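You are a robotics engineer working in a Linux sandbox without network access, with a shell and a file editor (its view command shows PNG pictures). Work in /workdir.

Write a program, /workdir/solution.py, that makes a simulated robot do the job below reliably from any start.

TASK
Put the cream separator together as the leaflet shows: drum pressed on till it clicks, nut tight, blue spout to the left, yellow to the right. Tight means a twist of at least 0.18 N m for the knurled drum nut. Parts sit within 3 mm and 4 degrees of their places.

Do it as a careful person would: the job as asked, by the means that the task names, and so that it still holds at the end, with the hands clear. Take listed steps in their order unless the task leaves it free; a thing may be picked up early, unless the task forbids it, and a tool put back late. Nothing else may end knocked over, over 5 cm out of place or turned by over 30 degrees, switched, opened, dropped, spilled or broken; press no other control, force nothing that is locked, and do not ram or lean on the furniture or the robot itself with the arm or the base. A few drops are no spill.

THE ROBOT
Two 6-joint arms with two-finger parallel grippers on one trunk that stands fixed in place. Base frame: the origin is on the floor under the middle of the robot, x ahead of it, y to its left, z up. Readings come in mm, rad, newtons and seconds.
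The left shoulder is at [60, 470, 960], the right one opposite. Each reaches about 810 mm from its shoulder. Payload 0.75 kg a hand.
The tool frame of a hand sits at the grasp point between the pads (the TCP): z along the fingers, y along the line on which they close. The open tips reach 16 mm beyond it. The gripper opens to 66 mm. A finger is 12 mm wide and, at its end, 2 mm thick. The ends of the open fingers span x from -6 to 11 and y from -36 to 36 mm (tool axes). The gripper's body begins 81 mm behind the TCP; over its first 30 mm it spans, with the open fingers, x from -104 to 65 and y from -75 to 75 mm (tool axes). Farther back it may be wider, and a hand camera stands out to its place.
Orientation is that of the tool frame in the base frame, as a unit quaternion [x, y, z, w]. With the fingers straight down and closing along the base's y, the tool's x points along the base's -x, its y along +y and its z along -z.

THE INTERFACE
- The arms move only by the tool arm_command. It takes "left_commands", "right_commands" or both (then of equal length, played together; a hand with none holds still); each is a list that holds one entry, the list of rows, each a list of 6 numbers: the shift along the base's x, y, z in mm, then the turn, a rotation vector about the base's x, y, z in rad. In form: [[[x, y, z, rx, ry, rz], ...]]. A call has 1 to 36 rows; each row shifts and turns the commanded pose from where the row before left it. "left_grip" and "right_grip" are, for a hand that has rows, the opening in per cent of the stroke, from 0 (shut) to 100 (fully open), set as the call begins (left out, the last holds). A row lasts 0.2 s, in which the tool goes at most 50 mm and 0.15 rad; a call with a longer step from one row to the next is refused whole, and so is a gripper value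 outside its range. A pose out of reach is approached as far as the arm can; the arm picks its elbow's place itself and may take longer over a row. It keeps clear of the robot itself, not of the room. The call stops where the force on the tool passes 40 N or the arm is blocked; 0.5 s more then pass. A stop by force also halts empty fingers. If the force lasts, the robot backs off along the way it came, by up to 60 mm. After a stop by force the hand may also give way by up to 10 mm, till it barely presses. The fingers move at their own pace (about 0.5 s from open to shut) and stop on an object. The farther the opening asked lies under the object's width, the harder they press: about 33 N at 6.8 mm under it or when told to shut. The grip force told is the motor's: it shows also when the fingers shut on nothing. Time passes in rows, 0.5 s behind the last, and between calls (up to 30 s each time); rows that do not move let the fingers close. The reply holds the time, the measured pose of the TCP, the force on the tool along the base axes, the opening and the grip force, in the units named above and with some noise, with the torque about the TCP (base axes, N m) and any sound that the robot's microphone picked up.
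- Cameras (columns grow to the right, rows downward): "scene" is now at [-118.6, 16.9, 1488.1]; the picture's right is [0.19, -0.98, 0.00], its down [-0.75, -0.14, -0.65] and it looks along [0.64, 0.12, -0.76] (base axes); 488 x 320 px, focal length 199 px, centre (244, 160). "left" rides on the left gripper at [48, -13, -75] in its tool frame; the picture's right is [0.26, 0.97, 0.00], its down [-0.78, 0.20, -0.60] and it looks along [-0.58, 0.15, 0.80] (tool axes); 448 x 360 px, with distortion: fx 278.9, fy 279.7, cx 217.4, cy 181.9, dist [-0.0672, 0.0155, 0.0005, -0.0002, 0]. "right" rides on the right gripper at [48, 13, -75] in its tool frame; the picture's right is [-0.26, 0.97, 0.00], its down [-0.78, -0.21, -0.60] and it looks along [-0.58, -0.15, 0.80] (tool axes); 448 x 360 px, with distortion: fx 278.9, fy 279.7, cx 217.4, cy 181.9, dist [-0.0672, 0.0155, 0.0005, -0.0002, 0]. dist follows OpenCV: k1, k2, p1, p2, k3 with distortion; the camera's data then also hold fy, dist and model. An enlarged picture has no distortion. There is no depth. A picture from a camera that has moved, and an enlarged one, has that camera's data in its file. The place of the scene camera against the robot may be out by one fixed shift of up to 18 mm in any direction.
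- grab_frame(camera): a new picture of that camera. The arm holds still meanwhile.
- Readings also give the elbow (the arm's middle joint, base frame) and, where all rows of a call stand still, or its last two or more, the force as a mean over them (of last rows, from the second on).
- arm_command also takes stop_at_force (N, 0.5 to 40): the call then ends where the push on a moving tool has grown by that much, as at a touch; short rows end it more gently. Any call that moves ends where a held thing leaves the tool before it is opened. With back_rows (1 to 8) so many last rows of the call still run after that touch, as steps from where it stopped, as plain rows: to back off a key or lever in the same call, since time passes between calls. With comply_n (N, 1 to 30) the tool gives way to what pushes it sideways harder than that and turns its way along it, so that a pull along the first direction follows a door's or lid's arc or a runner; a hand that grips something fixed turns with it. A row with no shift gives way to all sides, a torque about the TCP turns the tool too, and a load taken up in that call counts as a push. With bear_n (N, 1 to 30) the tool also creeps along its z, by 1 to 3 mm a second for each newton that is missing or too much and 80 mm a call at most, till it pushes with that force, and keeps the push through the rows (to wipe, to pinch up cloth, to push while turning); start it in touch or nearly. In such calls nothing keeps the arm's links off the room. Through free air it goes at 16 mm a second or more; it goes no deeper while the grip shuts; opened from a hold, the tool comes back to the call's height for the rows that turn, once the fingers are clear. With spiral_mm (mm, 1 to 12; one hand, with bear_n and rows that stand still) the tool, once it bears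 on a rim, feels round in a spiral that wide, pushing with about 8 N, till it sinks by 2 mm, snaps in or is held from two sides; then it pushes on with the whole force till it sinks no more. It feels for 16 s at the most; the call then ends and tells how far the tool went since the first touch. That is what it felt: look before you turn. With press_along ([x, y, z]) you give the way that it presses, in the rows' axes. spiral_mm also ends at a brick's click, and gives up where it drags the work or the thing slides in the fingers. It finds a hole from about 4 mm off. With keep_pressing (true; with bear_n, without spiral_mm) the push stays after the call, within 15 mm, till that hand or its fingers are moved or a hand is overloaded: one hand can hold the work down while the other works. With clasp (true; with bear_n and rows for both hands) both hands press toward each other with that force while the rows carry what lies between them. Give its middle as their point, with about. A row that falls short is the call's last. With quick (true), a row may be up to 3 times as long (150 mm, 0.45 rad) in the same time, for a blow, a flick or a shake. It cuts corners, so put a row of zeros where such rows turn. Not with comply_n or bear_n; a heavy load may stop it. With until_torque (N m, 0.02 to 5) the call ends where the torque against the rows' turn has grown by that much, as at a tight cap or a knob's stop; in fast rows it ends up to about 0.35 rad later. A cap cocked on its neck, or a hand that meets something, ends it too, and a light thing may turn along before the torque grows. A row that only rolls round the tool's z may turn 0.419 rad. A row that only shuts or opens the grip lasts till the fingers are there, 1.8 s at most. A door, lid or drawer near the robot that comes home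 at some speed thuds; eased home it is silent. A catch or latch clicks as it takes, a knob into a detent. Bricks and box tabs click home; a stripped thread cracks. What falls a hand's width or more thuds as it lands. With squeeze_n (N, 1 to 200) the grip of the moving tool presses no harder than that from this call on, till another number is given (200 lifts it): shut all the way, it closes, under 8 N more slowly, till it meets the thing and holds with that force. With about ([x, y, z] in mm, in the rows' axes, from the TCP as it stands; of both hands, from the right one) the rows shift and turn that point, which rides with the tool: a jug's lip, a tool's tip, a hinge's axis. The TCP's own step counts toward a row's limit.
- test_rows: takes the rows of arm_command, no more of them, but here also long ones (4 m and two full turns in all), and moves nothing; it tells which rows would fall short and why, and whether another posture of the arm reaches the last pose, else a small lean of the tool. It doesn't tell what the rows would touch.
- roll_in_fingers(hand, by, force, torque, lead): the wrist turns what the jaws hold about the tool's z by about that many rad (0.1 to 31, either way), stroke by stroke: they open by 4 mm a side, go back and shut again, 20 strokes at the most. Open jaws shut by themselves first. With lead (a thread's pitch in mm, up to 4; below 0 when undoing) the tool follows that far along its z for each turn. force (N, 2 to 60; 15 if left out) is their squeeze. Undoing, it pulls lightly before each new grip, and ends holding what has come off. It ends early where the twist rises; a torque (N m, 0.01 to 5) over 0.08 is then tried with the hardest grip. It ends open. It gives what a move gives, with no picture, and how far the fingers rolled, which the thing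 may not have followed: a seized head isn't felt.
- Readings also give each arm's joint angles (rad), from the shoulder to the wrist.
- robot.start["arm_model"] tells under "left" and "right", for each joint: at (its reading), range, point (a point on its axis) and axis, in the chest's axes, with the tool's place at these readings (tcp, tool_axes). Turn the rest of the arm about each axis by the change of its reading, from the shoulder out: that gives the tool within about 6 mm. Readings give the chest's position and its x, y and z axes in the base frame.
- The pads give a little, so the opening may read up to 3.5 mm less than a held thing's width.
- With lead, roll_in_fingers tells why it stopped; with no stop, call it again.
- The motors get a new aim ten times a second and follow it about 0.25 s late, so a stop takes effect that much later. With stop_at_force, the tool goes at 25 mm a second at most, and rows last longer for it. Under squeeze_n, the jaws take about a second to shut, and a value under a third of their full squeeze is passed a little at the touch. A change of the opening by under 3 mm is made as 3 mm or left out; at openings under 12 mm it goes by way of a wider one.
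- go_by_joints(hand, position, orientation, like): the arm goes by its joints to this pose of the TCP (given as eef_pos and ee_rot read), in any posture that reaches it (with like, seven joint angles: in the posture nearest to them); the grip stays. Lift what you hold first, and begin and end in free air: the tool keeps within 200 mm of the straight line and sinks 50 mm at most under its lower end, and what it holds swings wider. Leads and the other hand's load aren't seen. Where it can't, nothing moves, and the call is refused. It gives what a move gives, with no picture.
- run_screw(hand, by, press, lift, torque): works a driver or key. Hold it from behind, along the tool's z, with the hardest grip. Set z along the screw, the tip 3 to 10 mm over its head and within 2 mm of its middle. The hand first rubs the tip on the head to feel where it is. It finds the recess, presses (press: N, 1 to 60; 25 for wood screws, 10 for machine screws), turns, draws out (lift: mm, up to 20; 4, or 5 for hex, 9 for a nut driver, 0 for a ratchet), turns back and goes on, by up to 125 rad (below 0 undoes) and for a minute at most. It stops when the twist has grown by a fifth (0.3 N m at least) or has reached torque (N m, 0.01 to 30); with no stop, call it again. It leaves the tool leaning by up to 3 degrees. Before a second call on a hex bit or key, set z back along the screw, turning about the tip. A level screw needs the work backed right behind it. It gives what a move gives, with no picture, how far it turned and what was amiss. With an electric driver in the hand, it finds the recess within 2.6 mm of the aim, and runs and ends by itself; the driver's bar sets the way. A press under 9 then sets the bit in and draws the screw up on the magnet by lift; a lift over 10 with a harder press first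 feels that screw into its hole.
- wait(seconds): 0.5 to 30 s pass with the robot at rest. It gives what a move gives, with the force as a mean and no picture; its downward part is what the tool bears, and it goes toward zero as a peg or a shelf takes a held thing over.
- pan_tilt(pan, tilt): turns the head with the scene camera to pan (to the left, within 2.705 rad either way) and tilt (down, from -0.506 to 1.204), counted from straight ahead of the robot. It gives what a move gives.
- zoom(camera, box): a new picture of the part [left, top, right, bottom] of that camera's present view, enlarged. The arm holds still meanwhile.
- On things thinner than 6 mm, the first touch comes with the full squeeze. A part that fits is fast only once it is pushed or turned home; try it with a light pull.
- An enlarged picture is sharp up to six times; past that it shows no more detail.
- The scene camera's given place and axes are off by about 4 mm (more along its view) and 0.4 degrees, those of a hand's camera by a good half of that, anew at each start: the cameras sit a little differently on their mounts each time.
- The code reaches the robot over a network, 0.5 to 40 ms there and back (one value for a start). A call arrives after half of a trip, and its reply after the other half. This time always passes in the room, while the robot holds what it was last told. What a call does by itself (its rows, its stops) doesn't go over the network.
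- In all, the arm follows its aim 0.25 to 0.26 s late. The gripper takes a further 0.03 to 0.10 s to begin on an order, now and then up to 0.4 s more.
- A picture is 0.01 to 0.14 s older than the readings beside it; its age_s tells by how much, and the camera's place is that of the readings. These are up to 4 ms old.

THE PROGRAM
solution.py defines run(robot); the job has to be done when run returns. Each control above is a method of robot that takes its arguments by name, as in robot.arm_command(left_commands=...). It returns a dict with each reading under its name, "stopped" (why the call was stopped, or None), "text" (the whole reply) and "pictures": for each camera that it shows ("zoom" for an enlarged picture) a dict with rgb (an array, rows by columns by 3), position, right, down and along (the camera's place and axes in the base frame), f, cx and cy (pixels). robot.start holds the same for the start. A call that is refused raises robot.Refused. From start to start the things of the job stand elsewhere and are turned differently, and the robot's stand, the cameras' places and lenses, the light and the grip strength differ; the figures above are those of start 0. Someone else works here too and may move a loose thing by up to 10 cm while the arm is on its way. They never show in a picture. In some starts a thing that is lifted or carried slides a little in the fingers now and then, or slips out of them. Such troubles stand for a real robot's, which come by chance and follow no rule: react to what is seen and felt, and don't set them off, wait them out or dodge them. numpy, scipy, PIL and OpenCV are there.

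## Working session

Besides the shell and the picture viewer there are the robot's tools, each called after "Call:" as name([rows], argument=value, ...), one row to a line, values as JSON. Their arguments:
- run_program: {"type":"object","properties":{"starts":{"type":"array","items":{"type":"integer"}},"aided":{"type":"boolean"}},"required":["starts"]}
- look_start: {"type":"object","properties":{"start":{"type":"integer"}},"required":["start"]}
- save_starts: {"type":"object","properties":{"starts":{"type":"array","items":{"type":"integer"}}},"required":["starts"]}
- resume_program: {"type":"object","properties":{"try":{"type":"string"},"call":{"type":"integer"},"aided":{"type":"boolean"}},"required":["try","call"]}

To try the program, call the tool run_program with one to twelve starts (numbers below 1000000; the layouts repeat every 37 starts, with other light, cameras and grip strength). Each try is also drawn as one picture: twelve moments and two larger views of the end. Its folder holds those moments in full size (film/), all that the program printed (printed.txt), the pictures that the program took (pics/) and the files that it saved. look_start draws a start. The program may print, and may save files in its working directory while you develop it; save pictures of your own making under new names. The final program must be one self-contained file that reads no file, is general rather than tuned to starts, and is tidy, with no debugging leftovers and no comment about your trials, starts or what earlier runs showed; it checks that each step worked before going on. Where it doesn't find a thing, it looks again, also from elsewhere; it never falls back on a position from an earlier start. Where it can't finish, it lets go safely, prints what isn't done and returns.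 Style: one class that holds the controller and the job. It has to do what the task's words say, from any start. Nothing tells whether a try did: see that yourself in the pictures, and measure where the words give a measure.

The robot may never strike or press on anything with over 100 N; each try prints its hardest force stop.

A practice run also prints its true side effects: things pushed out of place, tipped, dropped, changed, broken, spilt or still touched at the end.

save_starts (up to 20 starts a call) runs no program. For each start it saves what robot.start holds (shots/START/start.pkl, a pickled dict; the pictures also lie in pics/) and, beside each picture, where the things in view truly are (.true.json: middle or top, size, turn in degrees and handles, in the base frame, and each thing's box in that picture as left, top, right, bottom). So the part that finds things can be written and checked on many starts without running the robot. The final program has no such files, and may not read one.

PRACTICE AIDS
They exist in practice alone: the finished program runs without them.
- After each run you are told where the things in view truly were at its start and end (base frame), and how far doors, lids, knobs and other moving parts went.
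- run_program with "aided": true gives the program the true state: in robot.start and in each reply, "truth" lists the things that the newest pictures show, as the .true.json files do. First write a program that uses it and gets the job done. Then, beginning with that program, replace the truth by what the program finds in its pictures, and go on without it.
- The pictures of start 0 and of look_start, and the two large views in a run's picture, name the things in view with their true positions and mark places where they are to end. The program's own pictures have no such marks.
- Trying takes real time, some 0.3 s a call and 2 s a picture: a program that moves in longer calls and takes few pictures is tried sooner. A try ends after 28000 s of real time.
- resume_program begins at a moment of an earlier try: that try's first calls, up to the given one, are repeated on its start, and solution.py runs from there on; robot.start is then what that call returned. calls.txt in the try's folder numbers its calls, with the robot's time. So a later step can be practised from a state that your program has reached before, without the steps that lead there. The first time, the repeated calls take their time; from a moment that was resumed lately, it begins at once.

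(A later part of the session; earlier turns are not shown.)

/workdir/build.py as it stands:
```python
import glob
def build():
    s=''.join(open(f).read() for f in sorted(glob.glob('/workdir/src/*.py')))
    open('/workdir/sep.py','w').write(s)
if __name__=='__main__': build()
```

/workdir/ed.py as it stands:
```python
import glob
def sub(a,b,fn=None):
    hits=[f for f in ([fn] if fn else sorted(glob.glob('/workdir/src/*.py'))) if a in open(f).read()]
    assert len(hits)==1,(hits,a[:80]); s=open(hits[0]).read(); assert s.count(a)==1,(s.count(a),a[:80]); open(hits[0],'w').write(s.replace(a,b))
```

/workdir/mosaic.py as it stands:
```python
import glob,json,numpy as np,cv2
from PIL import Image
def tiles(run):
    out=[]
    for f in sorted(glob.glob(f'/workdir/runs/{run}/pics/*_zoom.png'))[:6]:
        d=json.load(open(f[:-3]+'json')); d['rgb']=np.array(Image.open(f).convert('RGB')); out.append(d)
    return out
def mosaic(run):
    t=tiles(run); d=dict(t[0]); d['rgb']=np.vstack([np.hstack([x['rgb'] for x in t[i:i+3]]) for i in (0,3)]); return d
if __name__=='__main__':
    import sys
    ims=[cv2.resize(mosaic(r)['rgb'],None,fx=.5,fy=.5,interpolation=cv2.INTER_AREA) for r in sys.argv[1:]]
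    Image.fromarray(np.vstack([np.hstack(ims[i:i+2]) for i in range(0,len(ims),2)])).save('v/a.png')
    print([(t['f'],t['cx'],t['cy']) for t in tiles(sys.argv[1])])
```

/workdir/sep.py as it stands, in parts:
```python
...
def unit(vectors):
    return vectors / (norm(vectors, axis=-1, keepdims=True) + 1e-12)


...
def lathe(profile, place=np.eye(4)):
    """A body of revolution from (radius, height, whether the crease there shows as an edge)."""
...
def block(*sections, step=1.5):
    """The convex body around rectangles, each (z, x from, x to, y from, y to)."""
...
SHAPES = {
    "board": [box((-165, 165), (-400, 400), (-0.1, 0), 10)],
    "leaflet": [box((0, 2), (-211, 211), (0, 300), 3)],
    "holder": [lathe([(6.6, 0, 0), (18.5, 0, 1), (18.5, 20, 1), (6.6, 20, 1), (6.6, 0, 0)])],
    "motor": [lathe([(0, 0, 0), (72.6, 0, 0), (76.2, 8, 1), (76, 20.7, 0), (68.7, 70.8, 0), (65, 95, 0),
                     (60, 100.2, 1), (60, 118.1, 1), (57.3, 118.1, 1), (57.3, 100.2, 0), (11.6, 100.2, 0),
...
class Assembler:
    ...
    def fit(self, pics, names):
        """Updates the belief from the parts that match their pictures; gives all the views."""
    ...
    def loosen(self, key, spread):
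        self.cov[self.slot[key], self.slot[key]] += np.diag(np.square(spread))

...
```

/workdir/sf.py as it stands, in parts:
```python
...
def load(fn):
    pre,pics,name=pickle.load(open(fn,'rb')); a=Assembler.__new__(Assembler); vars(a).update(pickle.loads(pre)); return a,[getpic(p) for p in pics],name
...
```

View /workdir/v/a.png

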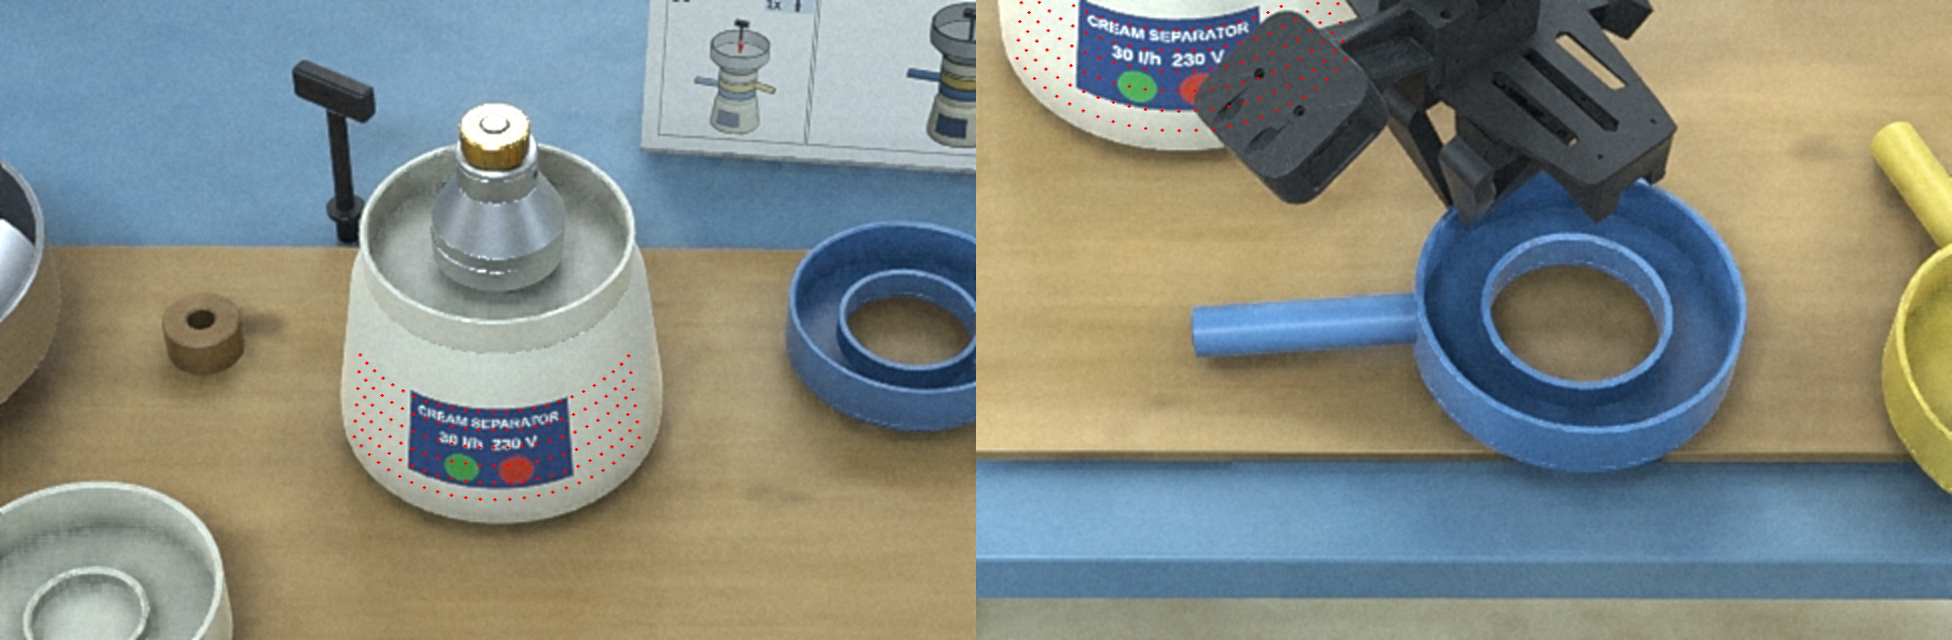

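```bash
cd /workdir; python - <<'E'
from ed import sub
# shapes
sub('''def block(*sections, step=1.5):
    """The convex body around rectangles, each (z, x from, x to, y from, y to)."""''','''def block(*sections, step=1.5, rounding=0.0):
    """The convex body around rectangles, each (z, x from, x to, y from, y to)."""''')
sub('''size=norm(corners - centre, axis=1).max())


def box(x, y, z, step=1.5):
    return block((z[0], *x, *y), (z[1], *x, *y), step=step)''','''size=norm(corners - centre, axis=1).max(), rounding=rounding)


def box(x, y, z, step=1.5, rounding=0.0):
    return block((z[0], *x, *y), (z[1], *x, *y), step=step, rounding=rounding)''')
sub('''                points = a + np.outer((np.arange(n) + 0.5) / n, b - a)
                parts.append(np.c_[points, np.tile(np.r_[unit(b - a), unit(outward)], (n, 1))])''','''                across = unit(np.cross(b - a, eye - a))
                inset = body.rounding * (outward - across * np.sign(across @ outward))
                points = a - inset + np.outer((np.arange(n) + 0.5) / n, b - a)
                normal = unit(outward) + inset / 0.4
                parts.append(np.c_[points, np.tile(np.r_[unit(b - a), normal], (n, 1))])''')
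sub('''[lathe([(0, 0, 0), (19.6, 0, 0), (21.6, 2, 1), (21.6, 16.1, 1), (19.6, 18.1, 1), (4, 18.1, 0),
                     (4, 22.1, 0), (3, 23.1, 1), (0, 23.1, 0)])]''','''[lathe([(0, 0, 0), (19.6, 0, 0), (21.6, 2, 1), (21.6, 16, 1), (19.6, 18.1, 1), (3.9, 18.1, 0),
                     (3.9, 22, 0), (3, 23.1, 1), (0, 23.1, 0)])]''')
sub('''[lathe([(0, 0, 0), (54, 0, 1), (54, 6.3, 0), (57.5, 6.3, 0), (91.9, 42.3, 1), (91.9, 83.5, 1),
                    (88.1, 83.5, 1), (88.1, 43, 1), (57, 9.5, 1), (11, 9.5, 0), (11, 28, 1), (7.3, 28, 1),
                    (7.3, 9.5, 0), (0, 9.5, 0)])]''','''[lathe([(0, 0, 0), (54.7, 0, 1), (54.7, 6.5, 0), (57.1, 6.5, 0), (91.8, 42.1, 1), (91.8, 84, 1),
                    (88.1, 84, 1), (88.1, 42.8, 1), (57, 10.2, 1), (11.8, 10.2, 0), (11.8, 26.3, 1), (7.8, 26.3, 1),
                    (7.8, 14, 0), (0, 14, 0)])]''')
sub('''[lathe([(0, 0, 0), (5.6, 0, 1), (5.6, 16.5, 0), (10, 16.5, 1), (10, 19.5, 1), (4.6, 19.5, 0),
                       (4.6, 90, 0), (0, 90, 0)]), box((-20.7, 20.7), (-4.7, 4.7), (90.3, 103.7))]''','''[lathe([(0, 0, 0), (5.6, 0, 1), (5.6, 18, 0), (10, 18, 1), (10, 21, 1), (4.7, 21, 0),
                       (4.7, 88, 0), (0, 88, 0)]), box((-22, 22), (-6, 6), (88, 104), rounding=2.5)]''')
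sub('''(57.2, 11, 0), (26.5, 11, 0), (26.5, 24.2, 1), (23.4, 24.2, 1), (23.4, 11, 0), (0, 11, 0)''','''(57.2, 12, 0), (26.3, 12, 0), (26.3, 24, 1), (23.5, 24, 1), (23.5, 12, 0), (0, 12, 0)''')
E
cat > t9.py <<'E'
from off import *
from sf import load
import itertools
fs=['0674','0676','0678','0683','0692','0698','0703','0707','0713']
D=[load(f'runs/026_start0/ov/{f}.pkl') for f in fs]
def score(b0,b1):
    SHAPES['stopper'][:]=[b0,b1]; out=[]
    for a,pics,name in D:
        s,c=a.state.copy(),a.cov.copy(); a.loosen('stopper',(1.5,1.5,1.5,.02,.02,.03)); a.random=np.random.default_rng(0)
        V=a.fit(pics,['stopper','bowl','motor']); a.state,a.cov=s,c
        out+=[(v.body is b1,v.quality,len(v.points)) for v in V if v.name=='stopper']
    o=np.array(out); return [round(np.average(o[o[:,0]==k,1],weights=o[o[:,0]==k,2]),3) for k in(0,1)]
b0,b1=SHAPES['stopper']
for x,y,z,r in [(22,6,88,2.5),(22,6,88,1.5),(22,6,88,3.5),(22,5,88,2.5),(22,7,88,2.5),(22,6,87,2.5),(22,6,89,2.5),(22,6,86,2.5)]:
    print(x,y,z,r,score(b0,box((-x,x),(-y,y),(z,104),rounding=r)),flush=True)
for c0,c1,r in [(16,19,5.6),(17,20,5.6),(19,22,5.6),(20,23,5.6),(18,21,6)]:
    print(c0,c1,r,score(lathe([(0,0,0),(r,0,1),(r,c0,0),(10,c0,1),(10,c1,1),(4.7,c1,0),(4.7,88,0),(0,88,0)]),b1),flush=True)
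E
OMP_NUM_THREADS=1 python t9.py
```

```text
22 6 88 2.5 [np.float64(0.658), np.float64(0.537)]
22 6 88 1.5 [np.float64(0.617), np.float64(0.531)]
22 6 88 3.5 [np.float64(0.65), np.float64(0.567)]
22 5 88 2.5 [np.float64(0.668), np.float64(0.493)]
22 7 88 2.5 [np.float64(0.611), np.float64(0.504)]
22 6 87 2.5 [np.float64(0.681), np.float64(0.659)]
22 6 89 2.5 [np.float64(0.677), np.float64(0.511)]
22 6 86 2.5 [np.float64(0.733), np.float64(0.531)]
16 19 5.6 [np.float64(0.64), np.float64(0.547)]
17 20 5.6 [np.float64(0.638), np.float64(0.519)]
19 22 5.6 [np.float64(0.71), np.float64(0.534)]
20 23 5.6 [np.float64(0.726), np.float64(0.545)]
18 21 6 [np.float64(0.679), np.float64(0.532)]
```

```bash
cd /workdir; sed -i '/^b0,b1=SHAPES/,$d' t9.py; cat >> t9.py <<'E'
p=dict(x=22,y=6,z=86.5,top=104,r=2.5,c0=20,c1=23,tip=5.8,stem=4.8)
def f(p): return score(lathe([(0,0,0),(p['tip'],0,1),(p['tip'],p['c0'],0),(10,p['c0'],1),(10,p['c1'],1),(p['stem'],p['c1'],0),(p['stem'],p['z'],0),(0,p['z'],0)]),box((-p['x'],p['x']),(-p['y'],p['y']),(p['z'],p['top']),rounding=p['r']))
best=f(p); print(best)
for it in range(2):
  for k,d in dict(z=.5,top=.5,y=.4,r=.7,c0=1,c1=1,tip=.2,stem=.2).items():
    for s in(1,-1):
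        q={**p,k:p[k]+s*d}; v=f(q)
        if sum(v)>sum(best)+.003: p,best=q,v; print(p,best,flush=True); break
E
OMP_NUM_THREADS=1 python t9.py
```

```text
[np.float64(0.651), np.float64(0.65)]
{'x': 22, 'y': 6, 'z': 87.0, 'top': 104, 'r': 2.5, 'c0': 20, 'c1': 23, 'tip': 5.8, 'stem': 4.8} [np.float64(0.671), np.float64(0.653)]
{'x': 22, 'y': 6, 'z': 87.0, 'top': 104.5, 'r': 2.5, 'c0': 20, 'c1': 23, 'tip': 5.8, 'stem': 4.8} [np.float64(0.696), np.float64(0.649)]
{'x': 22, 'y': 5.6, 'z': 87.0, 'top': 104.5, 'r': 2.5, 'c0': 20, 'c1': 23, 'tip': 5.8, 'stem': 4.8} [np.float64(0.689), np.float64(0.683)]
```

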